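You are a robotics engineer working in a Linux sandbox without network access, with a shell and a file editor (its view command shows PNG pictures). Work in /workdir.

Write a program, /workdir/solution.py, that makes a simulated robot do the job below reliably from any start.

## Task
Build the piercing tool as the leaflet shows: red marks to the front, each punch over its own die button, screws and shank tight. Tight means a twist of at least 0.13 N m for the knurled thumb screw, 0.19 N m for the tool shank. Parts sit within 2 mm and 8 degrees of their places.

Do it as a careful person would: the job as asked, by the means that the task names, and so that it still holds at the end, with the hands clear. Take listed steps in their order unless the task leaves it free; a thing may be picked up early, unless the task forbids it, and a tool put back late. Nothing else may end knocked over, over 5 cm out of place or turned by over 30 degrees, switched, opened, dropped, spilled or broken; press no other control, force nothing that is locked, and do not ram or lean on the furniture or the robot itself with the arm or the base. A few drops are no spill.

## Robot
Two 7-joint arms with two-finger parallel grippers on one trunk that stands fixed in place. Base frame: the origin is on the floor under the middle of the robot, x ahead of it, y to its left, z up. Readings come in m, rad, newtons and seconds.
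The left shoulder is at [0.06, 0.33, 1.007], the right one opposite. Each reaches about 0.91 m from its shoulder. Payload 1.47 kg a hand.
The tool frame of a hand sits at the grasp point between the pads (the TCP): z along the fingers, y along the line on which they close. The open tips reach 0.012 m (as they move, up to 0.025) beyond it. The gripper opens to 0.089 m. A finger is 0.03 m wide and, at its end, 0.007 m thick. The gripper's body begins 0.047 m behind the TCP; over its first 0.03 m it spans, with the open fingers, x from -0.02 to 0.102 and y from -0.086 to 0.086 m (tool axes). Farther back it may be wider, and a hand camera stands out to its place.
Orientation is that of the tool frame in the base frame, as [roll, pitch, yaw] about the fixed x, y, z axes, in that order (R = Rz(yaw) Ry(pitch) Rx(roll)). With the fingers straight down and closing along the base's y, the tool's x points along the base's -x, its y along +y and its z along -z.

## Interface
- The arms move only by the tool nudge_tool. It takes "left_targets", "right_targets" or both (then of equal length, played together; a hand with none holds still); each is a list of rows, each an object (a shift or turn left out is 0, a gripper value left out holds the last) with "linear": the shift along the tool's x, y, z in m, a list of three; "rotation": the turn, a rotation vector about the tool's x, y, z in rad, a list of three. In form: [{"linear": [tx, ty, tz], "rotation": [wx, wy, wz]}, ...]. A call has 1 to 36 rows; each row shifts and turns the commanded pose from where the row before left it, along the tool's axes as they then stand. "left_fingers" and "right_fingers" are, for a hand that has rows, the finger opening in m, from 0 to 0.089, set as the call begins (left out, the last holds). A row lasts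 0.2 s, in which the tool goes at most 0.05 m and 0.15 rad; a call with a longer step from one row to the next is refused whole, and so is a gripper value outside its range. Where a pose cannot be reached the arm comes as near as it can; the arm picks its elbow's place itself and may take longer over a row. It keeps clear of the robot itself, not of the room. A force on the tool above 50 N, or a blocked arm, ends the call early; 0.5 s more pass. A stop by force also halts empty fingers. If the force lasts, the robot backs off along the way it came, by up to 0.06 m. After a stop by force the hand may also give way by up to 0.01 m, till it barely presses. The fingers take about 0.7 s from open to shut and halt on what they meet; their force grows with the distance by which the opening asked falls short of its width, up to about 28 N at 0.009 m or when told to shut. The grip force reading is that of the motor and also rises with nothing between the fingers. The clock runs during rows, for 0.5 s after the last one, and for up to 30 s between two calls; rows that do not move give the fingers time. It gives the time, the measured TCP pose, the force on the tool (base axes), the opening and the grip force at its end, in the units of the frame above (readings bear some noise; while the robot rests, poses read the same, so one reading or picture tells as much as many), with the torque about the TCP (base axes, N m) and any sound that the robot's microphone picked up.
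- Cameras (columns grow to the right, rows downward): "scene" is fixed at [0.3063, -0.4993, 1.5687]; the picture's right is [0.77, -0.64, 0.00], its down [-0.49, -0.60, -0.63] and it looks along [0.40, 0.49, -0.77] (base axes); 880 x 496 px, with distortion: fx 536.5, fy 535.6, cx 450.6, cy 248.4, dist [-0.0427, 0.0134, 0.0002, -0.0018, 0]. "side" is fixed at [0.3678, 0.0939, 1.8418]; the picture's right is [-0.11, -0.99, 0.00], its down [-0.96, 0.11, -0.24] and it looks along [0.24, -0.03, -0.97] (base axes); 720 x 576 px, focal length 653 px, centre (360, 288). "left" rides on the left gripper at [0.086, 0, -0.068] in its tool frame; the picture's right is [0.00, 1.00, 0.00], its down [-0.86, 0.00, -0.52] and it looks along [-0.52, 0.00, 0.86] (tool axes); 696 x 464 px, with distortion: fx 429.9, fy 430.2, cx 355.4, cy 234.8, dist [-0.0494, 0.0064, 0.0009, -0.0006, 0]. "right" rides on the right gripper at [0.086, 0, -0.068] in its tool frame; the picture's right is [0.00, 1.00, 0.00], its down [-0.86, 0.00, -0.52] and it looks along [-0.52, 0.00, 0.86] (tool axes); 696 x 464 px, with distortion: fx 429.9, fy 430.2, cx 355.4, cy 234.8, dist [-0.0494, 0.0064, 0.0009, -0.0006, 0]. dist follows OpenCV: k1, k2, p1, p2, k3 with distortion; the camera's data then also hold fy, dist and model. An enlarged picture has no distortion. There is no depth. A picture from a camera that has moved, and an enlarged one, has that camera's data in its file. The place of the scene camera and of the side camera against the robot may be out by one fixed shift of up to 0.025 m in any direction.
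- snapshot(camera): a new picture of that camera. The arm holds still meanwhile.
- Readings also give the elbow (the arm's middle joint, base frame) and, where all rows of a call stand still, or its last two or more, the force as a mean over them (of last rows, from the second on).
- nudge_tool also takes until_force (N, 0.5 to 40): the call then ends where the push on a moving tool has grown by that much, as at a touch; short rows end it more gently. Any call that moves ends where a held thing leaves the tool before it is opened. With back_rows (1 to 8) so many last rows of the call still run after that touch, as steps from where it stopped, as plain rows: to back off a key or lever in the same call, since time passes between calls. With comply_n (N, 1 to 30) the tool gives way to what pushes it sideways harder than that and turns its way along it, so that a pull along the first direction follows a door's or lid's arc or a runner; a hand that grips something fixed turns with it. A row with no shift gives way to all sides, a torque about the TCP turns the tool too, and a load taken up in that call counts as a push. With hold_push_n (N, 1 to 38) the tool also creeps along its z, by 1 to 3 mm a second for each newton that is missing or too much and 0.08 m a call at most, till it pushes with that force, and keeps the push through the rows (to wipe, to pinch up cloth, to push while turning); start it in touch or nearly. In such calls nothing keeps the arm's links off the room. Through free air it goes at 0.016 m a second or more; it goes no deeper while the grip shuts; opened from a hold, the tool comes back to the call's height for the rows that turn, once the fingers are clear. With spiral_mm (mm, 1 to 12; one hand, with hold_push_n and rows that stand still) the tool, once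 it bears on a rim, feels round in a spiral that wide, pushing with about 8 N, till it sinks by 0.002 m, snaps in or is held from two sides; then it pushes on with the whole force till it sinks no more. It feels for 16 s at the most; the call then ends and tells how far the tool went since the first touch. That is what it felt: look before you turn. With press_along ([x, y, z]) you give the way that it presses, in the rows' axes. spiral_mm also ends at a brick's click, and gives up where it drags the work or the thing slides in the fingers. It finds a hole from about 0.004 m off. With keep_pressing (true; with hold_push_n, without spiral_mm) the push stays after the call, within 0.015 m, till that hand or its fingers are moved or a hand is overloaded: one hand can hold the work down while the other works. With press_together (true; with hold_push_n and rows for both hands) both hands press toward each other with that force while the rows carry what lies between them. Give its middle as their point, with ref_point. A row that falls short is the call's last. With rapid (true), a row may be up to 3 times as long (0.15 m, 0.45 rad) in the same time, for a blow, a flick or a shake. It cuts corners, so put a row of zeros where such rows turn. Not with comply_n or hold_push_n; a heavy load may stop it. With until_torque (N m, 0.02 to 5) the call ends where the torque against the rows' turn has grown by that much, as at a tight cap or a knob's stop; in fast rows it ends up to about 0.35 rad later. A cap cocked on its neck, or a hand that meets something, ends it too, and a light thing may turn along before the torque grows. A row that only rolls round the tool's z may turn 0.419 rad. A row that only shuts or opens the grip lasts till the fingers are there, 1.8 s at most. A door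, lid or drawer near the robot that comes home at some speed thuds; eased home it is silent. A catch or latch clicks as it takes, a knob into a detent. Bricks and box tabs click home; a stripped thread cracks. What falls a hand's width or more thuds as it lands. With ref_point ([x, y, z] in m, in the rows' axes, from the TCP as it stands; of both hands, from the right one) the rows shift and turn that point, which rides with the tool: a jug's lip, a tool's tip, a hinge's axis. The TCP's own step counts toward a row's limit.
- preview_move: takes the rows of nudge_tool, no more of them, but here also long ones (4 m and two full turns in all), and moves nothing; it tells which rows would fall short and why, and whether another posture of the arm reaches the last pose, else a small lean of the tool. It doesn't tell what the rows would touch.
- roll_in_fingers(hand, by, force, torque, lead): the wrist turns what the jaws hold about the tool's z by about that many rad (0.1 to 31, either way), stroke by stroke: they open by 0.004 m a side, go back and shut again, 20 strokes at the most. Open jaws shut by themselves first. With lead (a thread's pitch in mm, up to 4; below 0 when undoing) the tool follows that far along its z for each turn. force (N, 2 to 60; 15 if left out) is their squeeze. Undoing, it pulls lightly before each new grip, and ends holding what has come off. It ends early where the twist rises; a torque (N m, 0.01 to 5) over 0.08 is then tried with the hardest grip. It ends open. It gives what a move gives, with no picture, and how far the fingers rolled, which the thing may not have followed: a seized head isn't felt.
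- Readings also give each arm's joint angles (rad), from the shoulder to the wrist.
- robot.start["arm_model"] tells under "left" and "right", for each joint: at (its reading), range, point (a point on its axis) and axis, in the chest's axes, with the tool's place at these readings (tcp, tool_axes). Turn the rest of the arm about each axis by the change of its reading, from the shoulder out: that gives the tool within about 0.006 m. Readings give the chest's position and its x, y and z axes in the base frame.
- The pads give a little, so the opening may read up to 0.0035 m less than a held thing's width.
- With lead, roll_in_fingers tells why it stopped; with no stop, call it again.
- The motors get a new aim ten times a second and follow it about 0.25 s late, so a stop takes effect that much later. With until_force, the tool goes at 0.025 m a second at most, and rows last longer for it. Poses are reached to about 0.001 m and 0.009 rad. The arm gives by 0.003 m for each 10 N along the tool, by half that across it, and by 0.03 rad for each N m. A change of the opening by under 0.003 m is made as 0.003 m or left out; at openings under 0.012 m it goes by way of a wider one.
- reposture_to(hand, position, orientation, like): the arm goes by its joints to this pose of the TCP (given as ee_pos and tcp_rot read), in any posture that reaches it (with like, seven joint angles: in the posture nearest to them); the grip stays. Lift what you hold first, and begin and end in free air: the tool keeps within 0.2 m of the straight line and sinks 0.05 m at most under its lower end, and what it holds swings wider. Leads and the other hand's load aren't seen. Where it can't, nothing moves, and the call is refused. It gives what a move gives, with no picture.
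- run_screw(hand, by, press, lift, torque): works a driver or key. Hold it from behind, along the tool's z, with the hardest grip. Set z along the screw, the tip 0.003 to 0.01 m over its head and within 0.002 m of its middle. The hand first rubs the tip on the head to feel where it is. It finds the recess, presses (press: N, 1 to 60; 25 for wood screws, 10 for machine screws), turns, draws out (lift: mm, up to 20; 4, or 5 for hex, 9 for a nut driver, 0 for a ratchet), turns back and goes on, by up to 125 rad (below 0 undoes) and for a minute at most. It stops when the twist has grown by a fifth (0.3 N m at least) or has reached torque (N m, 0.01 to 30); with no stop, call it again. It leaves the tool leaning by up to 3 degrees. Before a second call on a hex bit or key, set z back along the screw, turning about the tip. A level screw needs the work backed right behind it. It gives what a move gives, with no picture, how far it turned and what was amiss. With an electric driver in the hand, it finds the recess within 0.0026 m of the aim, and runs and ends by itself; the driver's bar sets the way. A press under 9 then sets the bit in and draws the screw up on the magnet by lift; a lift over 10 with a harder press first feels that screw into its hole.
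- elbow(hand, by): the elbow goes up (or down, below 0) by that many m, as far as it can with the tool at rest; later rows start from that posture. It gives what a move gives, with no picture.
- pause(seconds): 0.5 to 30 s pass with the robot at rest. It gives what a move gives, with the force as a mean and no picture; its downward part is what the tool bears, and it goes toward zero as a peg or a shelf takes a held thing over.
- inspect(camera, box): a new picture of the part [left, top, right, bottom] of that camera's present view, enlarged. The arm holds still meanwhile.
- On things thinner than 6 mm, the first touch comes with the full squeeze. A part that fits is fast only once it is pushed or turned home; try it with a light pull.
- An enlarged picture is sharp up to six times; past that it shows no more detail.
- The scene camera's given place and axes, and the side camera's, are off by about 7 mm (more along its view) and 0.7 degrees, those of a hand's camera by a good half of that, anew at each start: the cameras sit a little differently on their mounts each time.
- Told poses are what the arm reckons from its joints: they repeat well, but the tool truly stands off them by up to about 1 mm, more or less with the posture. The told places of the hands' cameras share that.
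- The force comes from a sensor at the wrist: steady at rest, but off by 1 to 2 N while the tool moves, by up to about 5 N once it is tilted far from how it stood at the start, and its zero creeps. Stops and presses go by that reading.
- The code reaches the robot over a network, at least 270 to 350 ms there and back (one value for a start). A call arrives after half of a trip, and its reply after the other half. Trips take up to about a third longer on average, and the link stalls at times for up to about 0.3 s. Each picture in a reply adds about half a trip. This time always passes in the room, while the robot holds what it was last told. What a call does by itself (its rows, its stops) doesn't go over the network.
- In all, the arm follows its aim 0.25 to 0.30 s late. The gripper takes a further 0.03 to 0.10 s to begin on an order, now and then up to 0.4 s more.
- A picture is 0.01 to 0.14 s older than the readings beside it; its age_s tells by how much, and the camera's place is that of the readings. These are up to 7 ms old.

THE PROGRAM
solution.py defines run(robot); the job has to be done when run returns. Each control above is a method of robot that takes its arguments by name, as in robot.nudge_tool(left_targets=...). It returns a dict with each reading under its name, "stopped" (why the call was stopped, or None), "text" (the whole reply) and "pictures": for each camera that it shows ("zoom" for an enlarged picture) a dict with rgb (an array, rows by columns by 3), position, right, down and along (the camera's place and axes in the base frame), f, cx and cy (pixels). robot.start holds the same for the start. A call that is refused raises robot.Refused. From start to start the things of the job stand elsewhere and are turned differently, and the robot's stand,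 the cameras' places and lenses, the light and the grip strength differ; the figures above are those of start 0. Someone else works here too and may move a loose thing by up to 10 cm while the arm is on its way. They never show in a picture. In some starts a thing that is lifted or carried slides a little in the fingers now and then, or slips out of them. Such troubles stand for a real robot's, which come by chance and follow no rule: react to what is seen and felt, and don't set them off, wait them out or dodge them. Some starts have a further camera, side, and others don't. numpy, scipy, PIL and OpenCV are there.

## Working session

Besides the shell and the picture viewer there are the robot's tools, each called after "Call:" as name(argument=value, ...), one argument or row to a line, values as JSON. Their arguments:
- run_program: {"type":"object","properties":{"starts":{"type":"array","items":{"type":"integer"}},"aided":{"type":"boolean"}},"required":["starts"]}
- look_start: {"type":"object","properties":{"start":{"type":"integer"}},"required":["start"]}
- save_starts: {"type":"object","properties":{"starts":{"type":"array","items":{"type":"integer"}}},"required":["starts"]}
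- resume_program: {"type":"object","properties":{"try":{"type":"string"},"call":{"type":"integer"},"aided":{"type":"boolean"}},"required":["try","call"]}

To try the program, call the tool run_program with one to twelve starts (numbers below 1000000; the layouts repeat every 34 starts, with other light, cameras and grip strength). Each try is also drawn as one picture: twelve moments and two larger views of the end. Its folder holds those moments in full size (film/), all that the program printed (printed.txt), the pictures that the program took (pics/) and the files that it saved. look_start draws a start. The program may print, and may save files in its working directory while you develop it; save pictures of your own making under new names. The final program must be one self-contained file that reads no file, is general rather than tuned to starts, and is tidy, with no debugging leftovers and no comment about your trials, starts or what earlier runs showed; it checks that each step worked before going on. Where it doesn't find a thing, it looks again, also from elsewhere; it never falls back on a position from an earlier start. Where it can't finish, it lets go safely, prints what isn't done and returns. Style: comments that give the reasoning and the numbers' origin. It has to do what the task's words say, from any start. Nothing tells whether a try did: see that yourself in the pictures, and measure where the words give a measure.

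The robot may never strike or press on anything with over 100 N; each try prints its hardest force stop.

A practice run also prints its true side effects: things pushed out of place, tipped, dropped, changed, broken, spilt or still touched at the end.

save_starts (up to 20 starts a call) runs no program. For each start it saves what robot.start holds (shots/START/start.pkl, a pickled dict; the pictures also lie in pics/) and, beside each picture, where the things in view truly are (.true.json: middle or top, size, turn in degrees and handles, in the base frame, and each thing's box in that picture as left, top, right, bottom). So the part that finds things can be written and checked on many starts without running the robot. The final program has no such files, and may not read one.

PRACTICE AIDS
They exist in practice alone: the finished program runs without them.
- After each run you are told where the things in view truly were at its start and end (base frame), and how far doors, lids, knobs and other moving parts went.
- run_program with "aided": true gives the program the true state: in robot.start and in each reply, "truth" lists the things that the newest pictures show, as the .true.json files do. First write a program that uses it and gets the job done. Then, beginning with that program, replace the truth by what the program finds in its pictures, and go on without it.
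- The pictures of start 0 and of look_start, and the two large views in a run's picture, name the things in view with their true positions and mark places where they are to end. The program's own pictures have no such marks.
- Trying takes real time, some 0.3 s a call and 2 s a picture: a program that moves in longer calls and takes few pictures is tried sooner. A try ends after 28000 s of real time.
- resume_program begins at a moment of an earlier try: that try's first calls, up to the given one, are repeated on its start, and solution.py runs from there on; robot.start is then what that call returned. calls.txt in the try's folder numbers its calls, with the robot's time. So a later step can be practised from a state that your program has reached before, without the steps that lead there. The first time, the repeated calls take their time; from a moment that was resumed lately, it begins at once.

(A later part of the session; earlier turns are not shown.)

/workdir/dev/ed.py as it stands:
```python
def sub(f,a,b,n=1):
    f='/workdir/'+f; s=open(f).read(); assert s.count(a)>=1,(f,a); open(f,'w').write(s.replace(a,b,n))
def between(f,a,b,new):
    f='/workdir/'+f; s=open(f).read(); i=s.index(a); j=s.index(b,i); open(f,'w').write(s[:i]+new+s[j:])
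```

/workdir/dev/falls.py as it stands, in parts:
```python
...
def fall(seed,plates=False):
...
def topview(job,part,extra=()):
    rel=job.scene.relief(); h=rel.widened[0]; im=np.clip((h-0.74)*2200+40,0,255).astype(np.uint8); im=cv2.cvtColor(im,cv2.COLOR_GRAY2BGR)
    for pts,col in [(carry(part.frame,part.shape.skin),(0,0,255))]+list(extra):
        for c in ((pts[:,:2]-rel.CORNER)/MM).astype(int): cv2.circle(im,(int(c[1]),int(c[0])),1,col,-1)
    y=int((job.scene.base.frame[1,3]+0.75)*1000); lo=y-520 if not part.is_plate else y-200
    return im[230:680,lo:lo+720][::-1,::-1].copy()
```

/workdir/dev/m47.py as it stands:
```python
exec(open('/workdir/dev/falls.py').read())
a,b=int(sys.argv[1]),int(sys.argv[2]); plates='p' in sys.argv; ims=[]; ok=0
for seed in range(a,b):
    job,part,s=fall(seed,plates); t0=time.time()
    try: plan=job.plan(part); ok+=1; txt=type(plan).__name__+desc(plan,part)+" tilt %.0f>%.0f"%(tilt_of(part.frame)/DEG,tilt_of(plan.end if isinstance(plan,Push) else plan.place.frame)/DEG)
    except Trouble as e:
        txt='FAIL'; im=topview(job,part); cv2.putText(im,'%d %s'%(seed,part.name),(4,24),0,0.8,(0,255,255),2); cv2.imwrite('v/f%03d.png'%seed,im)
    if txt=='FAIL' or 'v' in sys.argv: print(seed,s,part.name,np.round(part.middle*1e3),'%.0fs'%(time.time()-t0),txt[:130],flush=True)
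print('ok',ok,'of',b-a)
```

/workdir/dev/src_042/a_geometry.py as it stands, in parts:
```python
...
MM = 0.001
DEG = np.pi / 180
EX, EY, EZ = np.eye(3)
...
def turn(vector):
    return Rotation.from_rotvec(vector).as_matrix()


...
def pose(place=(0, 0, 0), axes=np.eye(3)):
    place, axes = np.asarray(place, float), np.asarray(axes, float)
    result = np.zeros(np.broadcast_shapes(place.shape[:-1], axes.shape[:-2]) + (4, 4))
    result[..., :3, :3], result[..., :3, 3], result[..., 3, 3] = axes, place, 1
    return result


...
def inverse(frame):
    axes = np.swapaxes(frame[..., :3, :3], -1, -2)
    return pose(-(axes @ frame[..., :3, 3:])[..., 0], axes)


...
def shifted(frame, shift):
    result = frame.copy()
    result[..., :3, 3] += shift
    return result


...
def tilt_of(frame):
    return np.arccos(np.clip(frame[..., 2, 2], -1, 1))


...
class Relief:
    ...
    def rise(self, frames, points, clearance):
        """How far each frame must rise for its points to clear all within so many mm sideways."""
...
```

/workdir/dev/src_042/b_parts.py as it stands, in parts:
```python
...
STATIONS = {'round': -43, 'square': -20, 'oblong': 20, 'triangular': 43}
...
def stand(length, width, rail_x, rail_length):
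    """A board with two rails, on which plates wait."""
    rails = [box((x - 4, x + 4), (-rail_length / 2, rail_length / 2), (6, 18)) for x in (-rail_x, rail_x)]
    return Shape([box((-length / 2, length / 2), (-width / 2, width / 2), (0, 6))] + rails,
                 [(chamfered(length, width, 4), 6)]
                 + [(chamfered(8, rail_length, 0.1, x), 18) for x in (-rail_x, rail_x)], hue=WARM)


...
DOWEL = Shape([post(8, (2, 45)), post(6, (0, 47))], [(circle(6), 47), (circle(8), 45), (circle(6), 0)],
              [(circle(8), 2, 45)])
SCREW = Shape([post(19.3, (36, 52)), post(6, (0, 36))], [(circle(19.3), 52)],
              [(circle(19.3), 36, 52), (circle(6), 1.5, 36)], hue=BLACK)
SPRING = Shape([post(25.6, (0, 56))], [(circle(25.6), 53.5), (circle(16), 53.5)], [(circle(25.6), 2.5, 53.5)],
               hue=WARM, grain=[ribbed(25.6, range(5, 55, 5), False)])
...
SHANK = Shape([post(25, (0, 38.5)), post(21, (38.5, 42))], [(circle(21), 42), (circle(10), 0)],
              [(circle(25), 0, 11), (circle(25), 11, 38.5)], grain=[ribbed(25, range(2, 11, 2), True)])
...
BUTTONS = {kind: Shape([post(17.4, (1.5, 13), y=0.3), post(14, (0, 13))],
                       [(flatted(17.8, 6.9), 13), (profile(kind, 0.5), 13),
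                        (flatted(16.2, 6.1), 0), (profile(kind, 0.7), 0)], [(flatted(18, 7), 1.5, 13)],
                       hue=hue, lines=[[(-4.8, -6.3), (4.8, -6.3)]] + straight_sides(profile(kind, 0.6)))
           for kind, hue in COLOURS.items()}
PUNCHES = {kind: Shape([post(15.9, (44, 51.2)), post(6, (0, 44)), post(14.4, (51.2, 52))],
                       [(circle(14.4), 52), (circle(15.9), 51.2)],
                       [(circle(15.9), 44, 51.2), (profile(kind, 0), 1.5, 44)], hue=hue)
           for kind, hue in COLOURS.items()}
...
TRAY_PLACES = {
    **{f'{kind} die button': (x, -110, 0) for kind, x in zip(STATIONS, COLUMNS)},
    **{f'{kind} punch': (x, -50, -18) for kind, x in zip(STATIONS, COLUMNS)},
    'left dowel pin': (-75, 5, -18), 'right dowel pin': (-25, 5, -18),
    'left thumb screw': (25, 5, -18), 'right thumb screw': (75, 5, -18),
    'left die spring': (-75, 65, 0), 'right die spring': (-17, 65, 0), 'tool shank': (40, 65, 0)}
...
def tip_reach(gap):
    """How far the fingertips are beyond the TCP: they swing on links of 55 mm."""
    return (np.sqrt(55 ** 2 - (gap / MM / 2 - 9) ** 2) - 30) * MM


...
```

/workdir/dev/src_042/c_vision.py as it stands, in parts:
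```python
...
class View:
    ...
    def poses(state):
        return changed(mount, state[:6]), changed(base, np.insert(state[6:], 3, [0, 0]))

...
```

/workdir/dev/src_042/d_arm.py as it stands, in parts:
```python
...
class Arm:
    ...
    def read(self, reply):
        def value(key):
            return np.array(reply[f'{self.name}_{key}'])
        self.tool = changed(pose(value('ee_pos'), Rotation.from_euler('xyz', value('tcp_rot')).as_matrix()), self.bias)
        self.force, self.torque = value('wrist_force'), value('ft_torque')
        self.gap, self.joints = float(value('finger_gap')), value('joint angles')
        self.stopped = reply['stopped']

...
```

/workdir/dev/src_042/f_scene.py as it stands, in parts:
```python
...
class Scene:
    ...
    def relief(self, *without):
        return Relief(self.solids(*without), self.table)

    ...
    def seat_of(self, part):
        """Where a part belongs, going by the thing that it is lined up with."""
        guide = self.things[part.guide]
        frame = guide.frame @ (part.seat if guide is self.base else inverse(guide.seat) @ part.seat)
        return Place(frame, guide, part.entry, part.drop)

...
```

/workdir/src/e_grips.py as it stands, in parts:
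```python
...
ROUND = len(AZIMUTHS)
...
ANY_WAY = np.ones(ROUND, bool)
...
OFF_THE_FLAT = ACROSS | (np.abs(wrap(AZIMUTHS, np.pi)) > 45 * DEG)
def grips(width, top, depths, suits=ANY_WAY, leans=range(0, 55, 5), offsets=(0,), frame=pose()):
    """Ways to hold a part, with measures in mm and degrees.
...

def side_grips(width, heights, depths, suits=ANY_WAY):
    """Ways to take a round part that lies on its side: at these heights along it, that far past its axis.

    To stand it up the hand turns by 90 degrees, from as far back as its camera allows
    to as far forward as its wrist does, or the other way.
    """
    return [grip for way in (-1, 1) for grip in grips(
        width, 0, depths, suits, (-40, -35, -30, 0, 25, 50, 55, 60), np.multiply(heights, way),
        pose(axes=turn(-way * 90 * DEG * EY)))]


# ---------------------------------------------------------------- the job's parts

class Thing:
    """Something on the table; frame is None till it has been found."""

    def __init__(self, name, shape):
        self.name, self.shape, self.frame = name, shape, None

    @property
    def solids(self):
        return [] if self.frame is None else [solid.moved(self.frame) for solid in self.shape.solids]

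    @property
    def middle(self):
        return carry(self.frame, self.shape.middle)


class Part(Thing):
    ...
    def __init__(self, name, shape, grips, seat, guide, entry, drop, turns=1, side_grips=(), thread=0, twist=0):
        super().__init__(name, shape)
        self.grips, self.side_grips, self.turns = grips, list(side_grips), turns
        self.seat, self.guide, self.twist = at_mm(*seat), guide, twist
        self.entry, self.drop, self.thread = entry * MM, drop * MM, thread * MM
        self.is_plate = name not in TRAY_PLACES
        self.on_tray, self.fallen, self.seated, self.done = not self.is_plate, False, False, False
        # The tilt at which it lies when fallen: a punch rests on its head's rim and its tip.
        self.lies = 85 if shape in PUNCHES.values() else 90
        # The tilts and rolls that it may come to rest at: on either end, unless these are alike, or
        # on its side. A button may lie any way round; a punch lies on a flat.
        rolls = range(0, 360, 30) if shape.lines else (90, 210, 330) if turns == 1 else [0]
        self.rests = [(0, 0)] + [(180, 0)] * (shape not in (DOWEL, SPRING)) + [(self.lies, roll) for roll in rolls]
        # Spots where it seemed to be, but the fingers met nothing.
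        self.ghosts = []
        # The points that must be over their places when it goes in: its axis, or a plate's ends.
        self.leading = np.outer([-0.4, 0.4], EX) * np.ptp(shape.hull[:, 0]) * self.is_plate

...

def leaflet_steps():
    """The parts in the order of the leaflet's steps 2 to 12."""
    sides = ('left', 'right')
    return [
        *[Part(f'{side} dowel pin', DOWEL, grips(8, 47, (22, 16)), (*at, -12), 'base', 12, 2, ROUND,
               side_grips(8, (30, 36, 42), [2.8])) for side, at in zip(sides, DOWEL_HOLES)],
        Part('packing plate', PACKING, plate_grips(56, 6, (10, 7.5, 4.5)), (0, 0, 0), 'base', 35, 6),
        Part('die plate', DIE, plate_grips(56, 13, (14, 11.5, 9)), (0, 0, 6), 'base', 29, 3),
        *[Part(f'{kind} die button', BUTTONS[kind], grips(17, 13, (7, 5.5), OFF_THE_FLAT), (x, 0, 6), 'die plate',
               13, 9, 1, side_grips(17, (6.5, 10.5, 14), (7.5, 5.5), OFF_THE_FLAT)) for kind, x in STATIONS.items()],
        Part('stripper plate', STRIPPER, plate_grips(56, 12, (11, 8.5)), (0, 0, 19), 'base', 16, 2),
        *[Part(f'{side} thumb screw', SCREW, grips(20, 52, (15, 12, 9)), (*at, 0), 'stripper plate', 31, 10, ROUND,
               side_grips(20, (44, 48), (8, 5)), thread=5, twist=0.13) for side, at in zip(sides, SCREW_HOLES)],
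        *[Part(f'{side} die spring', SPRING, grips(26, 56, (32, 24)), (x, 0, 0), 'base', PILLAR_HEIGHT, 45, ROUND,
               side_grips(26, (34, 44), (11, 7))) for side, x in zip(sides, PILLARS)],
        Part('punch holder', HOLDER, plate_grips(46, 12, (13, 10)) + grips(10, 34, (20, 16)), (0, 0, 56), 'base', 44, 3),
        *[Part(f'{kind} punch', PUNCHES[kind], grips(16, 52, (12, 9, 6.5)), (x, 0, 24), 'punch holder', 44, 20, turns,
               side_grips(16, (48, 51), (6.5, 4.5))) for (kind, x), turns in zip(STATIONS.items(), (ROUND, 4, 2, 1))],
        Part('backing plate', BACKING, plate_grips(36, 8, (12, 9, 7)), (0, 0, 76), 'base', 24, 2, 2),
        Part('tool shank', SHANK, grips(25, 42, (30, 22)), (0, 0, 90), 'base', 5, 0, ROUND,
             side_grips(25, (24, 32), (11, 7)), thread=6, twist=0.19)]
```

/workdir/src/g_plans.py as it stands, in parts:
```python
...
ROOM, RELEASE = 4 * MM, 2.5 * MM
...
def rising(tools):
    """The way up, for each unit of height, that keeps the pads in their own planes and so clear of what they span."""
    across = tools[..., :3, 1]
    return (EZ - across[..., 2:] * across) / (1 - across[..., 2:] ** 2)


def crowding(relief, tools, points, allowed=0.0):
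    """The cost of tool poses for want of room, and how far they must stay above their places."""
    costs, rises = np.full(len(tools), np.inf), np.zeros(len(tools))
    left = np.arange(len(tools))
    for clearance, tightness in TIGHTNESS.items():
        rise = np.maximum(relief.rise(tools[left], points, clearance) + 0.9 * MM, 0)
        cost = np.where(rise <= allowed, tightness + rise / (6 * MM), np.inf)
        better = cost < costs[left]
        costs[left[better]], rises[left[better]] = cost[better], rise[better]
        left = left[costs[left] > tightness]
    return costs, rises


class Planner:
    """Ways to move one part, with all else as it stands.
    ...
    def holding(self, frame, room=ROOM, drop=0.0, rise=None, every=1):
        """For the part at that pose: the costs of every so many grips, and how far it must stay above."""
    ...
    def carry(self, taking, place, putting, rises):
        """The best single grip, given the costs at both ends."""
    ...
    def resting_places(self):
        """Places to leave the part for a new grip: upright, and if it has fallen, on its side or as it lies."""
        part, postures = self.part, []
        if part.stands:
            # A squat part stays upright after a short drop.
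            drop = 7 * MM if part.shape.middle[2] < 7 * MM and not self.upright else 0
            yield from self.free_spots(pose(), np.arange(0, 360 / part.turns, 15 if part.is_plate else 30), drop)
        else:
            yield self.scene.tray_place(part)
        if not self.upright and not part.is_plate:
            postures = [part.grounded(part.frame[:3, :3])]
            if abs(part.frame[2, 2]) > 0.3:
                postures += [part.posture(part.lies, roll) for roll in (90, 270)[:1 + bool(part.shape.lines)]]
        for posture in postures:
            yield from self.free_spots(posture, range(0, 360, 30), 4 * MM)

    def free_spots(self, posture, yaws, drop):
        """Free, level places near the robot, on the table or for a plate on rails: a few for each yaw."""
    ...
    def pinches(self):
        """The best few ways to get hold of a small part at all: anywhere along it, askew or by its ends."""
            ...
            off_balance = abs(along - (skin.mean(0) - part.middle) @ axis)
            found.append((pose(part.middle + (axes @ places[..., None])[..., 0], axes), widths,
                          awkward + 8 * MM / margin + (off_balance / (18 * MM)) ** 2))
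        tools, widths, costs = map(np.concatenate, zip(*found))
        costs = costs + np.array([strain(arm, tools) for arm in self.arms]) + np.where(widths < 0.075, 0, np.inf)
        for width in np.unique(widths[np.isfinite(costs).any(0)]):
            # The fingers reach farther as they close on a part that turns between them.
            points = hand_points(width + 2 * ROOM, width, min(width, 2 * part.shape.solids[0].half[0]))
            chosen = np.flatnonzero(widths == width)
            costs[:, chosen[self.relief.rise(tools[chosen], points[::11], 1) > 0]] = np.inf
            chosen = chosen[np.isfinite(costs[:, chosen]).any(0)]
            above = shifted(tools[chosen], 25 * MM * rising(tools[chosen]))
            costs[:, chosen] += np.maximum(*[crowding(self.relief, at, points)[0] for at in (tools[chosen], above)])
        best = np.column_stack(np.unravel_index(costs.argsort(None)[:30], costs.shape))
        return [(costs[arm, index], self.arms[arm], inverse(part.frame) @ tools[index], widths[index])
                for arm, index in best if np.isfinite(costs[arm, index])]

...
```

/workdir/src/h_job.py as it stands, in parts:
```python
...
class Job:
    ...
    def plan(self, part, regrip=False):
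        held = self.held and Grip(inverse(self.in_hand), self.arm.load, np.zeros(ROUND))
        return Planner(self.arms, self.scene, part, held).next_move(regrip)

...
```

```bash
cd /workdir; cat > dev/m49.py <<'E'
exec(open('/workdir/dev/falls.py').read())
for seed in map(int,sys.argv[1:]):
    job,part,s=fall(seed); P=Planner(job.arms,job.scene,part); ng=len(part.grips)
    places=list(P.resting_places()); stops=[P.holding(p.frame,ROOM,p.drop) for p in places]
    seat=job.scene.seat_of(part); seating,r=P.holding(seat.frame,RELEASE,seat.drop)
    print(seed,part.name,'pinches',[round(p[0],1) for p in P.pinches()][:4])
    if len(P.widths)>ng:
        lean=np.round(np.arccos(-P.tools[0,ng:,2,2].clip(-1,1))/DEG).astype(int); print('  angle to -axis',lean); print('  seat',np.round(seating.min((0,1))[ng:],1))
    for t in (0,90,180):
        sel=[i for i,p in enumerate(places) if abs(tilt_of(p.frame)/DEG-t)<20]
        if sel:
            c=np.array([np.where(stops[i][1]>0,np.inf,stops[i][0]) for i in sel]); c2=np.array([stops[i][0] for i in sel])
            print('  tilt',t,len(sel),'take',np.round(c.min((0,1,2))[ng-2:],1)); print('       put',np.round(c2.min((0,1,2))[ng-2:],1))
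E
OMP_NUM_THREADS=1 python3 dev/m49.py 29 2 30 24 2>&1 | tr -s ' ' | cut -c1-330
```

```text
29 left dowel pin pinches [np.float64(5.1), np.float64(5.2), np.float64(5.4), np.float64(5.4)]
 angle to -axis [130 130 130 125 125 125 120 120 120 90 90 90 65 65 65 40 40 40 35 35 35 30 30 30 50 50 50 55 55 55 60 60 60 90 90 90 115 115 115 140 140 140 145 145 145 150 150 150]
 seat [inf inf inf inf inf inf inf inf inf inf inf inf inf inf inf 0.8 0.8 0.8 0.9 0.9 0.9 1. 1. 1. inf 0. 0. inf 0. 0. inf 0. 0. inf inf inf inf inf inf inf inf inf inf inf inf inf inf inf]
 tilt 0 1 take [0. 0. inf inf inf inf inf inf inf inf inf inf inf inf inf inf inf inf inf 2. inf 1.4 0.9 inf 1.4 0.5 inf inf 0.5 inf inf 0.5 inf inf inf inf inf inf inf inf inf inf inf inf inf inf inf inf inf
 inf]
 put [0. 0. inf inf inf inf inf inf inf inf inf inf inf inf inf inf inf 2.3 1.3 1.2 2.1 1.4 0.9 1.8 0.9 0.5 inf 1.1 0.5 inf 1.5 0.5 inf 3.1 1.3 inf inf inf inf inf inf inf inf inf inf inf inf inf inf
 inf]
 tilt 90 48 take [inf inf inf inf inf inf inf inf inf inf inf inf inf inf inf inf inf inf inf inf inf inf inf inf inf inf inf inf inf inf inf inf inf inf inf inf inf inf inf inf inf inf inf inf inf inf inf inf inf
 inf]
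 put [inf inf 0.1 0.1 0.1 0.1 0.1 0. 0. 0. 0. 0. 0. 0. 0. 0. 0. 0. 0. 0. 0.1 0.1 0.1 0.1 0.1 0.1 0.1 0.1 0.4 0.1 0.1 0.1 0. 0.1 0.1 0. 0. 0. 0. 0. 0. 0. 0. 0. 0.1 0.1 0.1 0.1 0.1
 0.1]
2 square die button pinches [np.float64(1.7), np.float64(2.0), np.float64(2.0), np.float64(2.2)]
 angle to -axis [130 130 130 130 130 130 125 125 125 125 125 125 120 120 120 120 120 120 90 90 90 90 90 90 65 65 65 65 65 65 40 40 40 40 40 40 35 35 35 35 35 35 30 30 30 30 30 30 50
 50 50 50 50 50 55 55 55 55 55 55 60 60 60 60 60 60 90 90 90 90 90 90 115 115 115 115 115 115 140 140 140 140 140 140 145 145 145 145 145 145 150 150 150 150 150 150]
 seat [inf inf inf inf inf inf inf inf inf inf inf inf inf inf inf inf inf inf inf inf inf inf inf inf inf inf inf inf inf inf inf inf inf inf inf inf inf inf inf inf inf inf inf inf inf inf inf inf inf
 inf inf inf inf inf inf inf inf inf inf inf inf inf inf inf inf inf inf inf inf inf inf inf inf inf inf inf inf inf inf inf inf inf inf inf inf inf inf inf inf inf inf inf inf inf inf inf]
 tilt 0 1 take [ 0. 0. inf inf inf inf inf inf inf inf inf inf inf inf inf inf inf inf inf inf inf inf inf inf inf inf inf inf inf inf inf inf inf inf inf inf inf inf inf inf inf inf inf inf inf inf inf inf inf
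 inf inf inf inf inf inf inf inf inf inf inf inf inf inf inf inf inf inf inf inf inf inf inf inf inf inf inf inf inf inf inf inf inf inf inf inf inf inf inf inf inf inf inf inf inf inf inf inf inf]
 put [ 0. 0. inf inf inf inf inf inf inf inf inf inf inf inf inf inf inf inf inf inf inf inf inf inf inf inf inf inf inf inf inf inf inf inf inf inf inf inf inf inf inf inf inf inf inf inf inf inf inf
 inf inf inf inf inf inf inf inf inf inf inf inf inf inf inf inf inf inf inf inf inf inf inf inf inf inf inf inf inf inf inf inf inf inf inf inf inf inf inf inf inf inf inf inf inf inf inf inf inf]
 tilt 90 48 take [inf inf 0.1 0.1 0.1 0.1 0.1 0.1 0. 0. 0. 0. 0. 0. 0. 0. 0. 0. 0. 0. 0. 0. 0. 0. 0. 0. 0. 0. 0. 0. 0. 0. 0. 0. 0. 0. 0. 0. inf inf inf 0. 0. 0. inf inf inf 0. 0.
 0. 0.1 0.1 0.1 0.1 0.1 0.1 0. 0. 0. 0. 0. 0. 0. 0. 0. 0. 0. 0. 0. 0. 0. 0. 0. 0. 0. 0. 0. 0. 0. 0. 0. 0. 0. 0. 0. 0. inf inf inf 0. 0. 0. inf inf inf 0. 0. 0. ]
 put [inf inf 0.1 0.1 0.1 0.1 0.1 0.1 0. 0. 0. 0. 0. 0. 0. 0. 0. 0. 0. 0. 0. 0. 0. 0. 0. 0. 0. 0. 0. 0. 0. 0. 0. 0. 0. 0. 0. 0. 0. 0. 0. 0. 0. 0. 0. 0. 0. 0. 0.
 0. 0.1 0.1 0.1 0.1 0.1 0.1 0. 0. 0. 0. 0. 0. 0. 0. 0. 0. 0. 0. 0. 0. 0. 0. 0. 0. 0. 0. 0. 0. 0. 0. 0. 0. 0. 0. 0. 0. 0. 0. 0. 0. 0. 0. 0. 0. 0. 0. 0. 0. ]
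30 square die button pinches [np.float64(2.0), np.float64(2.0), np.float64(2.0), np.float64(2.0)]
 angle to -axis [130 130 130 130 130 130 125 125 125 125 125 125 120 120 120 120 120 120 90 90 90 90 90 90 65 65 65 65 65 65 40 40 40 40 40 40 35 35 35 35 35 35 30 30 30 30 30 30 50
 50 50 50 50 50 55 55 55 55 55 55 60 60 60 60 60 60 90 90 90 90 90 90 115 115 115 115 115 115 140 140 140 140 140 140 145 145 145 145 145 145 150 150 150 150 150 150]
 seat [inf inf inf inf inf inf inf inf inf inf inf inf inf inf inf inf inf inf inf inf inf inf inf inf inf inf inf inf inf inf inf inf inf inf inf inf inf inf inf inf inf inf inf inf inf inf inf inf inf
 inf inf inf inf inf inf inf inf inf inf inf inf inf inf inf inf inf inf inf inf inf inf inf inf inf inf inf inf inf inf inf inf inf inf inf inf inf inf inf inf inf inf inf inf inf inf inf]
 tilt 0 1 take [ 0. 0. inf inf inf inf inf inf inf inf inf inf inf inf inf inf inf inf inf inf inf inf inf inf inf inf inf inf inf inf inf inf inf inf inf inf inf inf inf inf inf inf inf inf inf inf inf inf inf
 inf inf inf inf inf inf inf inf inf inf inf inf inf inf inf inf inf inf inf inf inf inf inf inf inf inf inf inf inf inf inf inf inf inf inf inf inf inf inf inf inf inf inf inf inf inf inf inf inf]
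 put [ 0. 0. inf inf inf inf inf inf inf inf inf inf inf inf inf inf inf inf inf inf inf inf inf inf inf inf inf inf inf inf inf inf inf inf inf inf inf inf inf inf inf inf inf inf inf inf inf inf inf
 inf inf inf inf inf inf inf inf inf inf inf inf inf inf inf inf inf inf inf inf inf inf inf inf inf inf inf inf inf inf inf inf inf inf inf inf inf inf inf inf inf inf inf inf inf inf inf inf inf]
 tilt 90 96 take [inf inf inf inf inf 0.3 0.3 0.3 inf inf inf 0.1 0.1 0.1 inf inf inf 0. 0.1 0. inf inf inf 0. 0. 0. inf inf inf 0. 0. 0. inf inf inf 0. 0. 0. inf inf inf 0. 0. 0. inf inf inf 0. 0.
 0. inf inf inf 0.3 0.3 0.3 inf inf inf 0.1 0.3 0.3 inf inf inf 0. 0. 0. inf inf inf 0. 0. 0. inf inf inf 0. 0. 0. inf inf inf 0. 0. 0. inf inf inf 0. 0. 0. inf inf inf 0. 0. 0. ]
 put [inf inf 0.3 0.3 0.3 0.3 0.2 0.2 0.2 0.1 0.1 0.1 0.1 0.1 0.1 0.1 0.1 0. 0.1 0. 0. 0. 0. 0. 0. 0. 0. 0. 0. 0. 0. 0. 0. 0. 0. 0. 0. 0. 0.1 0.1 0.1 0. 0. 0. 0.1 0.1 0.1 0. 0.
 0. 0.3 0.3 0.3 0.3 0.3 0.3 0.2 0.3 0.3 0.1 0.2 0.2 0.1 0.1 0.1 0. 0. 0. 0. 0. 0. 0. 0. 0. 0. 0. 0. 0. 0. 0. 0. 0. 0. 0. 0. 0. 0.1 0.1 0.1 0. 0. 0. 0.1 0.1 0.1 0. 0. 0. ]
 tilt 180 48 take [inf inf inf inf inf inf inf inf inf inf inf inf inf inf inf inf inf inf inf inf inf inf inf inf inf inf inf inf inf inf inf inf inf inf inf inf inf inf inf inf inf inf inf inf inf inf inf inf inf
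 inf inf inf inf inf inf inf inf inf inf inf inf inf inf inf inf inf inf inf inf inf inf inf inf inf inf inf inf inf inf inf inf inf inf inf inf inf inf inf inf inf inf inf inf inf inf inf inf inf]
 put [inf inf inf inf inf inf inf inf inf inf inf inf inf inf inf inf inf inf inf inf inf inf inf inf inf inf inf inf inf inf inf inf inf inf inf inf inf inf inf inf inf inf inf inf inf inf inf inf inf
 inf inf inf inf inf inf inf inf inf inf inf inf inf inf inf inf inf inf inf inf inf inf inf inf inf inf inf inf inf inf inf inf inf inf inf inf inf inf inf inf inf inf inf inf inf inf inf inf inf]
24 oblong die button pinches [np.float64(2.6), np.float64(2.8), np.float64(3.0), np.float64(3.3)]
 tilt 0 1 take [0. 0.]
 put [0. 0.]
```

```bash
cd /workdir; python3 - <<'E'
exec(open('/workdir/dev/ed.py').read())
f='src/e_grips.py'
between(f,'def side_grips(','''

# ---------------------------------------------------------------- the job's parts''','''def side_grips(shape, width, heights, depths, suits=ANY_WAY):
    """Ways to hold a round part that lies on its side: at these heights along it, that far past its axis.

    To stand it up the hand turns by 90 degrees, from as far back as its camera allows
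    to as far forward as its wrist does, or the other way.
    """
    body, result = shape.solids[0], []
    axis = carry(body.frame, np.outer(np.arange(-body.half[2], body.half[2], MM / 2), EZ))
    for way in (-1, 1):
        for grip in grips(width, 0, depths, suits, (-40, -35, -30, 0, 25, 50, 55, 60), np.multiply(heights, way),
                          pose(axes=turn(-way * 90 * DEG * EY))):
            # The pads touch it along a line, which has to be long enough to keep it from swinging.
            x, _, z = carry(inverse(grip.tool), axis).T
            contact = np.sum((np.abs(x) < 15 * MM) & (z < tip_reach(grip.width))) / 2
            if contact > 3:
                result.append(grip._replace(costs=np.where(suits, 20 / contact, np.inf)))
    return result
''')
sub(f,"side_grips(8, (30, 36, 42), [2.8]))","side_grips(DOWEL, 8, (26, 32, 38), [2.3]))")
sub(f,"13, 9, 1, side_grips(17, (6.5, 10.5, 14), (7.5, 5.5), OFF_THE_FLAT)) for kind, x in STATIONS.items()],",
 "13, 9, 1, side_grips(BUTTONS[kind], 17, range(-1, 17, 3), (13, 10, 7, 5), OFF_THE_FLAT))\n          for kind, x in STATIONS.items()],")
sub(f,"side_grips(20, (44, 48), (8, 5))","side_grips(SCREW, 20, (42, 46, 50), (8, 5))")
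sub(f,"side_grips(26, (34, 44), (11, 7))","side_grips(SPRING, 26, (34, 44), (11, 7))")
sub(f,"side_grips(16, (48, 51), (6.5, 4.5))) for (kind, x), turns in zip(STATIONS.items(), (ROUND, 4, 2, 1))],",
 "side_grips(PUNCHES[kind], 16, (46, 49, 52), (6, 4.5)))\n          for (kind, x), turns in zip(STATIONS.items(), (ROUND, 4, 2, 1))],")
sub(f,"side_grips(25, (24, 32), (11, 7))","side_grips(SHANK, 25, (24, 32), (11, 7))")
between(f,'''
    @property
    def stands''','''

def leaflet_steps''','')
sub(f,'''        self.on_tray, self.fallen,''','''        # A pin needs its hole in the tray to stand.
        self.stands = self.is_plate or TRAY_PLACES[name][2] == 0
        self.on_tray, self.fallen,''')
f='src/g_plans.py'
sub(f,'''    left = np.arange(len(tools))
    for clearance''','''    # A few of the points are enough to rule out most poses.
    left = np.flatnonzero(relief.rise(tools, points[::11], 1) <= allowed)
    for clearance''')
sub(f,'''            chosen = np.flatnonzero(widths == width)
            costs[:, chosen[self.relief.rise(tools[chosen], points[::11], 1) > 0]] = np.inf
            chosen = chosen[np.isfinite(costs[:, chosen]).any(0)]
            above = shifted(tools[chosen], 25 * MM * rising(tools[chosen]))
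            costs[:, chosen] += np.maximum(*[crowding(self.relief, at, points)[0] for at in (tools[chosen], above)])
''','''            for height in (0, 25 * MM):
                chosen = np.isfinite(costs).any(0) & (widths == width)
                at = shifted(tools[chosen], height * rising(tools[chosen]))
                costs[:, chosen] += crowding(self.relief, at, points)[0] / (1 + 3 * (height > 0))
''')
sub(f,'''        part, postures = self.part, []
        if part.stands:
            # A squat part stays upright after a short drop.
            drop = 7 * MM if part.shape.middle[2] < 7 * MM and not self.upright else 0
            yield from self.free_spots(pose(), np.arange(0, 360 / part.turns, 15 if part.is_plate else 30), drop)
''','''        part, postures = self.part, []
        # Turning a button over puts a corner of the pads under it; being squat, it bears a short drop.
        drop = 7 * MM * bool(part.shape.lines and not self.upright)
        if part.stands:
            yield from self.free_spots(pose(), np.arange(0, 360 / part.turns, 15 if part.is_plate else 30), drop)
''')
sub(f,"yield from self.free_spots(posture, range(0, 360, 30), 4 * MM)","yield from self.free_spots(posture, range(0, 360, 30), max(drop, 4 * MM))")
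E
grep -n "stands" src/*.py | cut -c1-140
rm -f v/f*.png; (OMP_NUM_THREADS=1 python3 dev/m47.py 0 40 v > /tmp/a.txt 2>&1 &  OMP_NUM_THREADS=1 python3 dev/m47.py 40 80 v > /tmp/b.txt 2>&1; wait); cat /tmp/a.txt /tmp/b.txt | grep -E "button|dowel|FAIL|^ok|Error" | cut -c1-175
```

```text
src/a_geometry.py:184:    """The height of all that stands on the table, on a grid of 1 mm.
src/d_arm.py:9:# A fence stands along the table's left edge, this far left of the base. Elbow and wrist
src/d_arm.py:253:        """Go straight to goal; a last row that stands still lets the arm catch up."""
src/e_grips.py:17:    The base stands at the very end of an upright hand's reach, so the hand leans about
src/e_grips.py:90:        self.stands = self.is_plate or TRAY_PLACES[name][2] == 0
src/f_scene.py:13:# The doubt about what stands flat on the table.
src/f_scene.py:184:            for tilt in (part.lies, 0 if part.stands else 180):
src/f_scene.py:200:        """The score and the pose of a part at or near a suspect in close views, however it lies or stands."""
src/g_plans.py:64:    """Ways to move one part, with all else as it stands.
src/g_plans.py:150:        if part.stands:
2 14 square die button [ 603. -277.  772.] 6s Carry 15.1 r az-120 l-30 at [-3 -5  3] w17 d6.3 spare 176 132 tw -104 -60 to [ 561 -160  739] y-60 tilt 90>0
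3 13 right dowel pin [ 697. -134.  767.] 1s Carry 7.2 r az180 l-40 at [-9  0 25] w8 d0.0 spare 183 34 tw 72 -109 to [730  81 749] y70 tilt 90>0
8 12 oblong die button [629. -11. 746.] 1s Carry 7.6 l az90 l35 at [ 0  9 16] w17 d6.8 spare 23 117 tw 108 -38 to [711  10 767] y0 tilt 0>0
11 2 right dowel pin [ 753. -118.  743.] 1s FAIL
12 10 square die button [729. 118. 787.] 10s FAIL
18 15 triangular die button [ 731. -169.  746.] 8s FAIL
20 15 oblong die button [ 671. -170.  748.] 3s FAIL
22 13 triangular die button [ 552. -250.  770.] 0s Carry 5.5 r az80 l50 at [ 1  7 17] w17 d8.3 spare 266 73 tw -95 69 to [711  87 767] y0 tilt 0>0
24 6 oblong die button [ 619. -216.  770.] 1s Fetch 10.2 r az107 l0 at [  3 -10   2] w16 d0.0 spare 158 213 tw 60 -0 to [ 561 -180  739] y0 tilt 0>0
25 8 round die button [ 582. -191.  770.] 11s FAIL
29 15 left dowel pin [668. -89. 765.] 1s Carry 14.6 r az0 l40 at [-9  0 39] w8 d0.0 spare 175 128 tw -75 21 to [562 186 743] y127 tilt 90>90
30 1 square die button [ 577. -121.  746.] 8s FAIL
32 14 round die button [702.  68. 787.] 8s FAIL
34 1 left dowel pin [756.  73. 765.] 1s Fetch 19.4 r az180 l-14 at [-9  5 28] w32 d0.0 spare 85 255 tw -15 -72 to [554 -13 743] y44 tilt 90>90
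35 1 triangular die button [ 666. -160.  770.] 1s Carry 13.1 r az50 l15 at [ 5  6 11] w17 d0.0 spare 145 187 tw -39 38 to [ 601 -100  739] y30 tilt 0>0
36 6 round die button [ 617. -139.  746.] 0s Carry 4.7 l az130 l45 at [-5  6 17] w17 d8.3 spare 145 90 tw 12 -82 to [711  73 767] y0 tilt 0>0
ok 33 of 40
44 11 right dowel pin [ 692. -204.  767.] 1s Carry 11.9 r az0 l90 at [ 2  0 26] w8 d1.6 spare 78 48 tw 62 -22 to [562 118 743] y69 tilt 90>90
48 2 triangular die button [674. -63. 768.] 0s Carry 4.4 l az50 l45 at [ 5  6 17] w17 d8.3 spare 126 141 tw -56 24 to [711 -13 767] y0 tilt 0>0
49 0 triangular die button [ 667. -131.  770.] 1s Fetch 13.1 r az31 l0 at [9 6 2] w16 d0.0 spare 74 130 tw -18 60 to [561 -20 739] y30 tilt 0>0
53 12 left dowel pin [718.   6. 765.] 2s Fetch 17.9 l az0 l28 at [-3  9 33] w34 d0.0 spare 56 258 tw 39 -44 to [560 292 743] y60 tilt 90>90
54 5 square die button [693. -11. 787.] 0s Carry 5.8 l az100 l25 at [-2 10 14] w17 d7.7 spare 38 97 tw 76 -41 to [711  50 767] y0 tilt 0>0
55 16 oblong punch [680. -96. 746.] 2s FAIL
58 8 oblong die button [584.  26. 772.] 0s Carry 2.3 l az0 l10 at [2 0 9] w17 d8.2 spare 123 50 tw -85 75 to [711 110 767] y0 tilt 0>0
60 2 oblong die button [ 627. -277.  770.] 8s FAIL
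61 7 triangular die button [690. -56. 768.] 1s Fetch 17.8 r az73 l10 at [ -4 -12   3] w16 d1.2 spare 76 79 tw -53 28 to [611 100 739] y30 tilt 0>0
65 2 left dowel pin [731. -65. 765.] 1s Fetch 19.2 r az0 l21 at [  4 -15   7] w24 d3.5 spare 40 276 tw -67 -31 to [ 554 -344  743] y46 tilt 90>90
70 10 triangular die button [747. -35. 747.] 3s Fetch 34.8 r az160 l33 at [-4 -9  0] w18 d0.0 spare 28 180 tw -85 -51 to [605 -95 747] y16 tilt 90>90
71 16 square die button [649. -38. 746.] 1s Fetch 16.0 l az-16 l0 at [-13   4   5] w18 d0.0 spare 67 138 tw -28 37 to [611 190 739] y60 tilt 0>0
75 11 square die button [ 587. -227.  770.] 11s FAIL
ok 37 of 40
```

```bash
cd /workdir; cat > dev/m49.py <<'E'
exec(open('/workdir/dev/falls.py').read())
for seed in map(int,sys.argv[1:]):
    job,part,s=fall(seed); P=Planner(job.arms,job.scene,part); ng=len(part.grips)
    places=list(P.resting_places()); stops=[P.holding(p.frame,ROOM,p.drop) for p in places]
    print(seed,part.name,len(P.widths),'pinches',[round(float(p[0]),1) for p in P.pinches()][:4])
    ang=np.round(np.arccos(-P.tools[0,:,2,2].clip(-1,1))/DEG).astype(int)*np.sign(P.tools[0,:,2,0]); T={}
    for t in (0,90,180):
        sel=[i for i,p in enumerate(places) if abs(tilt_of(p.frame)/DEG-t)<20]
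        if sel:
            T['take',t]=np.array([np.where(stops[i][1]>0,np.inf,stops[i][0]) for i in sel]).min((0,1)); T['put',t]=np.array([stops[i][0] for i in sel]).min((0,1))
            T['rise',t]=np.array([np.where(np.isfinite(stops[i][0]),stops[i][1],np.inf) for i in sel]).min((0,1,2))*1e3
    for a,b in ((180,90),(90,0)):
        if ('take',a) in T:
            c=(T['take',a]+T['put',b]+P.costs).min(0); print(a,b,'takeable',np.isfinite(T['take',a]).any(0).sum(),[(int(ang[g]),round(float(P.costs[:,g].min()),1),round(float(c[g]),1),round(float(T['rise',b][g]),1)) for g in np.argsort(c)[:6] if np.isfinite(c[g])])
    if ('rise',180) in T: print([(int(ang[g]),round(float(P.costs[:,g].min()),1),round(float(T['rise',180][g]),1),round(float(T['rise',90][g]),1)) for g in np.argsort(T['rise',180])[:12]])
E
OMP_NUM_THREADS=1 python3 dev/m49.py 30 20 2>&1 | tr -s ' ' | cut -c1-430
```

```text
30 square die button 378 pinches [2.0, 2.0, 2.0, 2.0]
180 90 takeable 0 []
90 0 takeable 168 [(-30, 2.9, 4.0, 6.3), (-30, 3.6, 4.7, 6.3), (-40, 4.0, 5.4, 7.0), (-35, 4.4, 5.5, 5.2), (-30, 5.0, 5.6, 3.3), (-40, 5.7, 7.1, 7.0)]
[(145, 5.0, 1.4, 5.8), (150, 3.3, 2.8, 6.0), (140, 4.0, 2.9, 5.7), (150, 4.4, 3.3, 3.0), (140, 5.7, 3.7, 2.7), (145, 2.9, 4.4, 5.8), (-130, 2.5, 5.1, 5.7), (145, 3.6, 5.1, 2.8), (145, 5.7, 5.2, 0.0), (150, 2.2, 5.8, 6.0), (-125, 2.0, 5.8, 5.7), (140, 2.5, 5.9, 5.7)]
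20 oblong die button 378 pinches [5.4, 5.4, 5.9, 6.1]
90 0 takeable 0 []
```

```bash
cd /workdir; python3 - <<'E'
exec(open('/workdir/dev/ed.py').read())
f='src/e_grips.py'
sub(f,"side_grips(BUTTONS[kind], 17, range(-1, 17, 3), (13, 10, 7, 5), OFF_THE_FLAT))","side_grips(BUTTONS[kind], 17, range(-5, 17, 3), (17, 12, 7, 5)))")
sub(f,"def side_grips(shape, width, heights, depths, suits=ANY_WAY):","def side_grips(shape, width, heights, depths):")
sub(f,"depths, suits, (-40, -35, -30, 0, 25, 50, 55, 60)","depths, ANY_WAY, (-40, -35, -30, 0, 25, 50, 55, 60)")
sub(f,"costs=np.where(suits, 20 / contact, np.inf)","costs=np.full(ROUND, 20 / contact)")
f='src/g_plans.py'
sub(f,"range(0, 360, 30), max(drop, 4 * MM))","range(0, 360, 30), 4 * MM + drop)")
E
OMP_NUM_THREADS=1 python3 dev/m49.py 30 20 2>&1 | tr -s ' ' | cut -c1-330
cat > dev/m50.py <<'E'
"""Follow plans through to the seat, assuming each move does what it should."""
exec(open('/workdir/dev/falls.py').read())
a,b=int(sys.argv[1]),int(sys.argv[2]); plates='p' in sys.argv; ok=0
for seed in (range(a,b) if 'l' not in sys.argv else map(int,sys.argv[4:])):
    job,part,s=fall(seed,plates); t0=time.time(); chain=['%.0f'%(tilt_of(part.frame)/DEG)]; m=part.middle; f0=part.frame
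    for k in range(6):
        try: plan=job.plan(part)
        except Trouble as e: chain.append('FAIL'); break
        part.frame=plan.end if isinstance(plan,Push) else plan.place.frame
        g=None if isinstance(plan,Push) else plan.place.guide
        chain.append('%s%.0f>%s'%(type(plan).__name__[0],plan.cost,g.name[:4] if g else '%.0f'%(tilt_of(part.frame)/DEG)))
        if g and g.name==part.guide: ok+=1; break
    else: chain.append('FAIL')
    if chain[-1]=='FAIL':
        part.frame=f0; im=topview(job,part); cv2.putText(im,'%d %s'%(seed,part.name),(4,24),0,0.8,(0,255,255),2); cv2.imwrite('v/f%03d.png'%seed,im)
    if chain[-1]=='FAIL' or 'v' in sys.argv: print(seed,s,part.name,np.round(m*1e3),'%.0fs'%(time.time()-t0),*chain,flush=True)
print('ok',ok,'of',b-a)
E
rm -f v/f*.png; (OMP_NUM_THREADS=1 python3 dev/m50.py 0 40 v > /tmp/a.txt 2>&1 &  OMP_NUM_THREADS=1 python3 dev/m50.py 40 80 v > /tmp/b.txt 2>&1; wait); cat /tmp/a.txt /tmp/b.txt | cut -c1-175
```

```text
30 square die button 464 pinches [2.0, 2.0, 2.0, 2.0]
180 90 takeable 6 [(-125, 2.0, 3.9, 9.7), (-120, 2.2, 3.9, 9.7), (-130, 2.7, 4.5, 9.7), (145, 4.4, 6.2, 9.8), (150, 5.7, 7.4, 10.0), (140, 5.7, 7.5, 9.7)]
90 0 takeable 195 [(-30, 4.0, 4.8, 4.3), (-35, 3.6, 4.8, 6.2), (-35, 5.0, 6.2, 6.2), (-30, 5.7, 6.5, 4.3), (55, 5.7, 7.1, 6.6)]
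[(-125, 2.0, 0.0, 9.7), (140, 5.7, 0.0, 9.7), (145, 4.4, 0.0, 9.8), (-120, 2.2, 0.0, 9.7), (150, 5.7, 0.0, 10.0), (-130, 2.7, 0.0, 9.7), (140, 3.1, 0.8, 9.7), (150, 3.1, 1.0, 10.0), (-130, 5.7, 1.5, 4.7), (150, 4.4, 2.0, 5.0), (140, 5.7, 2.2, 4.7), (-125, 4.0, 2.3, 4.7)]
20 oblong die button 464 pinches [5.4, 5.4, 5.9, 6.1]
90 0 takeable 195 [(-35, 3.6, 4.7, 6.2), (-30, 4.0, 4.7, 4.3), (-35, 5.0, 6.1, 6.2), (-30, 5.7, 6.5, 4.3), (55, 5.7, 6.9, 6.6)]
0 14 right die spring [ 783. -190.  776.] 1s 90 C9>90 C2>base
1 8 right thumb screw [706. 108. 801.] 2s 90 C11>90 C4>stri
2 14 square die button [ 603. -277.  772.] 8s 90 C16>0 C4>die 
3 13 right dowel pin [ 697. -134.  767.] 1s 90 C7>base
4 12 tool shank [ 761. -106.  752.] 1s 90 C12>90 C1>base
5 11 oblong punch [707.  17. 836.] 0s 85 C7>punc
6 7 left die spring [ 694. -112.  752.] 3s 90 F11>90 C2>base
7 16 right die spring [ 773. -220.  776.] 0s 90 C3>base
8 12 oblong die button [629. -11. 746.] 1s 0 C8>die 
9 7 triangular punch [ 575. -232.  769.] 1s 85 C12>tray C2>punc
10 13 tool shank [ 724. -175.  776.] 1s 90 C8>90 C1>base
11 2 right dowel pin [ 753. -118.  743.] 1s 90 FAIL
12 10 square die button [729. 118. 787.] 42s 180 C34>180 C26>90 C16>0 C4>die 
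13 15 oblong punch [ 689. -150.  746.] 2s 85 F19>85 C6>punc
14 2 oblong punch [ 630. -234.  770.] 0s 85 C7>punc
15 15 round punch [695.  13. 836.] 1s 85 C19>85 C6>punc
16 9 left die spring [ 774. -195.  776.] 1s 90 C9>90 C2>base
17 12 oblong punch [ 618. -272.  770.] 1s 85 C12>punc
18 15 triangular die button [ 731. -169.  746.] 37s 180 F36>180 C26>90 C16>0 C5>die 
19 10 left thumb screw [735. 103. 801.] 1s 90 C7>stri
20 15 oblong die button [ 671. -170.  748.] 14s 90 F25>90 C13>0 C2>die 
21 5 square punch [597. -99. 746.] 2s 85 F19>85 C8>punc
22 13 triangular die button [ 552. -250.  770.] 0s 0 C6>die 
23 0 round punch [695. -17. 836.] 3s 85 F16>85 C6>punc
24 6 oblong die button [ 619. -216.  770.] 1s 0 F10>0 C1>die 
25 8 round die button [ 582. -191.  770.] 39s 180 C35>180 C26>90 C16>0 C4>die 
26 14 right thumb screw [ 796. -203.  772.] 2s 90 F12>90 C4>stri
27 0 round punch [ 726. -156.  770.] 0s 85 C7>punc
28 11 oblong punch [705.  -3. 836.] 2s 85 F16>85 C7>punc
29 15 left dowel pin [668. -89. 765.] 1s 90 C15>90 C4>base
30 1 square die button [ 577. -121.  746.] 34s 180 C34>180 C25>90 C15>0 C4>die 
31 9 triangular punch [ 648. -359.  769.] 2s 85 C20>85 C11>tray C2>punc
32 14 round die button [702.  68. 787.] 41s 180 C34>180 C25>90 C16>0 C5>die 
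33 14 left thumb screw [744.  80. 770.] 2s 90 F18>90 C4>stri
34 1 left dowel pin [756.  73. 765.] 2s 90 F19>90 C4>base
35 1 triangular die button [ 666. -160.  770.] 1s 0 C13>0 C4>die 
36 6 round die button [ 617. -139.  746.] 0s 0 C5>die 
37 2 round punch [695.  79. 836.] 1s 85 C16>85 C6>punc
38 4 right thumb screw [ 715. -147.  772.] 2s 90 F13>90 C4>stri
39 16 right thumb screw [ 681. -137.  772.] 1s 90 C6>stri
ok 39 of 40
40 9 round punch [ 761. -140.  746.] 2s 85 F20>85 C6>punc
41 11 tool shank [ 692. -170.  752.] 0s 90 C4>base
42 1 square punch [678. -97. 746.] 2s 85 F19>85 C8>punc
43 8 right die spring [ 760. -196.  776.] 1s 90 C10>90 C3>base
44 11 right dowel pin [ 692. -204.  767.] 1s 90 C12>90 C5>base
45 15 left die spring [ 747. -246.  776.] 0s 90 C4>base
46 8 triangular punch [ 654. -233.  769.] 3s 85 C21>85 C12>tray C3>punc
47 1 square punch [591. -89. 746.] 0s 85 C8>punc
48 2 triangular die button [674. -63. 768.] 0s 0 C4>die 
49 0 triangular die button [ 667. -131.  770.] 1s 0 F13>0 C4>die 
50 13 square punch [727. 116. 836.] 1s 85 C14>punc
51 6 tool shank [ 767. -166.  776.] 1s 90 C8>90 C1>base
52 16 right die spring [ 740. -217.  776.] 1s 90 C10>90 C2>base
53 12 left dowel pin [718.   6. 765.] 2s 90 F18>90 C4>base
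54 5 square die button [693. -11. 787.] 0s 0 C6>die 
55 16 oblong punch [680. -96. 746.] 2s 85 FAIL
56 6 round punch [ 665. -213.  770.] 0s 85 C7>punc
57 1 round punch [715. -23. 836.] 1s 85 C15>85 C6>punc
58 8 oblong die button [584.  26. 772.] 0s 0 C2>die 
59 13 left die spring [693.  -4. 752.] 3s 90 F12>90 C2>base
60 2 oblong die button [ 627. -277.  770.] 41s 180 F31>180 C22>90 C13>0 C2>die 
61 7 triangular die button [690. -56. 768.] 1s 0 F18>0 C4>die 
62 7 right die spring [ 789. -231.  776.] 0s 90 C3>base
63 7 left die spring [677. 106. 774.] 3s 90 F12>90 C2>base
64 8 tool shank [655.  10. 752.] 1s 90 C8>90 C1>base
65 2 left dowel pin [731. -65. 765.] 2s 90 F19>90 C4>base
66 16 triangular punch [ 662. -120.  769.] 2s 85 C19>85 C11>tray C2>punc
67 13 left thumb screw [ 682. -205.  772.] 1s 90 C8>stri
68 8 right thumb screw [725. 100. 801.] 2s 90 C11>90 C4>stri
69 0 left die spring [802. -35. 752.] 2s 90 F14>90 C2>base
70 10 triangular die button [747. -35. 747.] 17s 90 F36>90 C16>0 C4>die 
71 16 square die button [649. -38. 746.] 1s 0 F16>0 C4>die 
72 16 oblong punch [ 643. -288.  770.] 1s 85 C16>85 C7>punc
73 13 right thumb screw [ 681. -162.  772.] 0s 90 C4>stri
74 3 triangular punch [ 684. -142.  769.] 1s 85 C11>tray C2>punc
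75 11 square die button [ 587. -227.  770.] 26s 180 C25>90 C15>0 C4>die 
76 9 oblong punch [729. -30. 836.] 2s 85 F18>85 C7>punc
77 1 square punch [749. -99. 746.] 2s 85 F18>85 C8>punc
78 12 left thumb screw [720.  34. 801.] 0s 90 C4>stri
79 1 triangular punch [ 644. -337.  769.] 1s 85 C12>tray C2>punc
ok 39 of 40
```

```bash
cd /workdir; diff dev/src_042/h_job.py src/h_job.py; sed -n '/def next_move/,/def free_spots/p' src/g_plans.py
```

```text
66,67c66
<         up = EZ - arm.tool[2, 1] * arm.tool[:3, 1]
<         clear = shifted(arm.aim, up * clear_of)
---
>         clear = shifted(arm.aim, rising(arm.tool) * clear_of)
195d193
<         # The pads keep their distance from a tilted part if they come down in their own plane.
197,198c195
<         up = EZ - goal[2, 1] * goal[:3, 1]
<         rise = up / up[2] * self.rise_over(part, goal, gap)
---
>         rise = rising(goal) * self.rise_over(part, goal, gap)
    def next_move(self, regrip=False):
        """The plan for the part's next move. regrip: the grip that it is held by will not do for the seat."""
        seat = self.scene.seat_of(self.part)
        seating, rises = self.holding(seat.frame, RELEASE, seat.drop)
        if self.held:
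            taking = np.full(seating.shape, np.inf)
            taking[[bool(arm.load) for arm in self.arms], 0, -1] = 0
            seating[..., -1] += np.inf if regrip else 0
        else:
            taking = self.holding(self.part.frame)[0]
        plans = [self.carry(taking, seat, seating + (0 if self.is_read(self.part.frame) else np.inf), rises)]
        # No detour can do better than the cheapest grips at both ends.
        if plans[0].cost < min((self.costs + seating).min() + taking.min(), seating.min() + 3) + DETOUR:
            return plans[0]
        places = list(self.resting_places())
        stops = [self.holding(place.frame, ROOM, place.drop) for place in places]
        # What is still to come after each stop, by way of two more stops at the most.
        rest = [DETOUR + np.where(rises > 0, np.inf, self.costs + costs + self.any_turn(seating)).min()
                if self.is_read(place.frame) else np.inf for place, (costs, rises) in zip(places, stops)]
        for _ in range(2):
            onward = np.min([self.any_turn(costs) + cost for (costs, _), cost in zip(stops, rest)], 0)
            rest = [min(cost, DETOUR + np.where(rises > 0, np.inf, self.costs + costs + onward).min())
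                    for (costs, rises), cost in zip(stops, rest)]
        plans += [self.carry(taking, place, costs + min(cost, 100 if self.held else np.inf), rises)
                  for place, (costs, rises), cost in zip(places, stops, rest)]
        # A plate is pushed first, and a small part fetched into the open, if it is hard to take where it is.
        at_once = 2 * (self.costs + taking).min() if cheapest(plans) else np.inf
        if not self.held and at_once > 2.5 * DETOUR:
            plans = ([push for push in self.first_pushes() if push.cost < at_once] or plans if self.part.is_plate
                     else plans + list(self.fetches(places, np.array(rest))))
        if cheapest(plans) is None:
            raise Trouble('no hand can get at it')
        return cheapest(plans)

    def is_read(self, frame):
        """Only a button's top shows well how it is turned, so it is stood up and looked at before it is put in."""
        return not self.part.shape.lines or tilt_of(frame) < 30 * DEG

    def resting_places(self):
        """Places to leave the part for a new grip: upright, and if it has fallen, on its side or as it lies."""
        part, postures = self.part, []
        # Turning a button over puts a corner of the pads under it; being squat, it bears a short drop.
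        drop = 7 * MM * bool(part.shape.lines and not self.upright)
        if part.stands:
            yield from self.free_spots(pose(), np.arange(0, 360 / part.turns, 15 if part.is_plate else 30), drop)
        else:
            yield self.scene.tray_place(part)
        if not self.upright and not part.is_plate:
            postures = [part.grounded(part.frame[:3, :3])]
            if abs(part.frame[2, 2]) > 0.3:
                postures += [part.posture(part.lies, roll) for roll in (90, 270)[:1 + bool(part.shape.lines)]]
        for posture in postures:
            yield from self.free_spots(posture, range(0, 360, 30), 4 * MM + drop)

    def free_spots(self, posture, yaws, drop):
```

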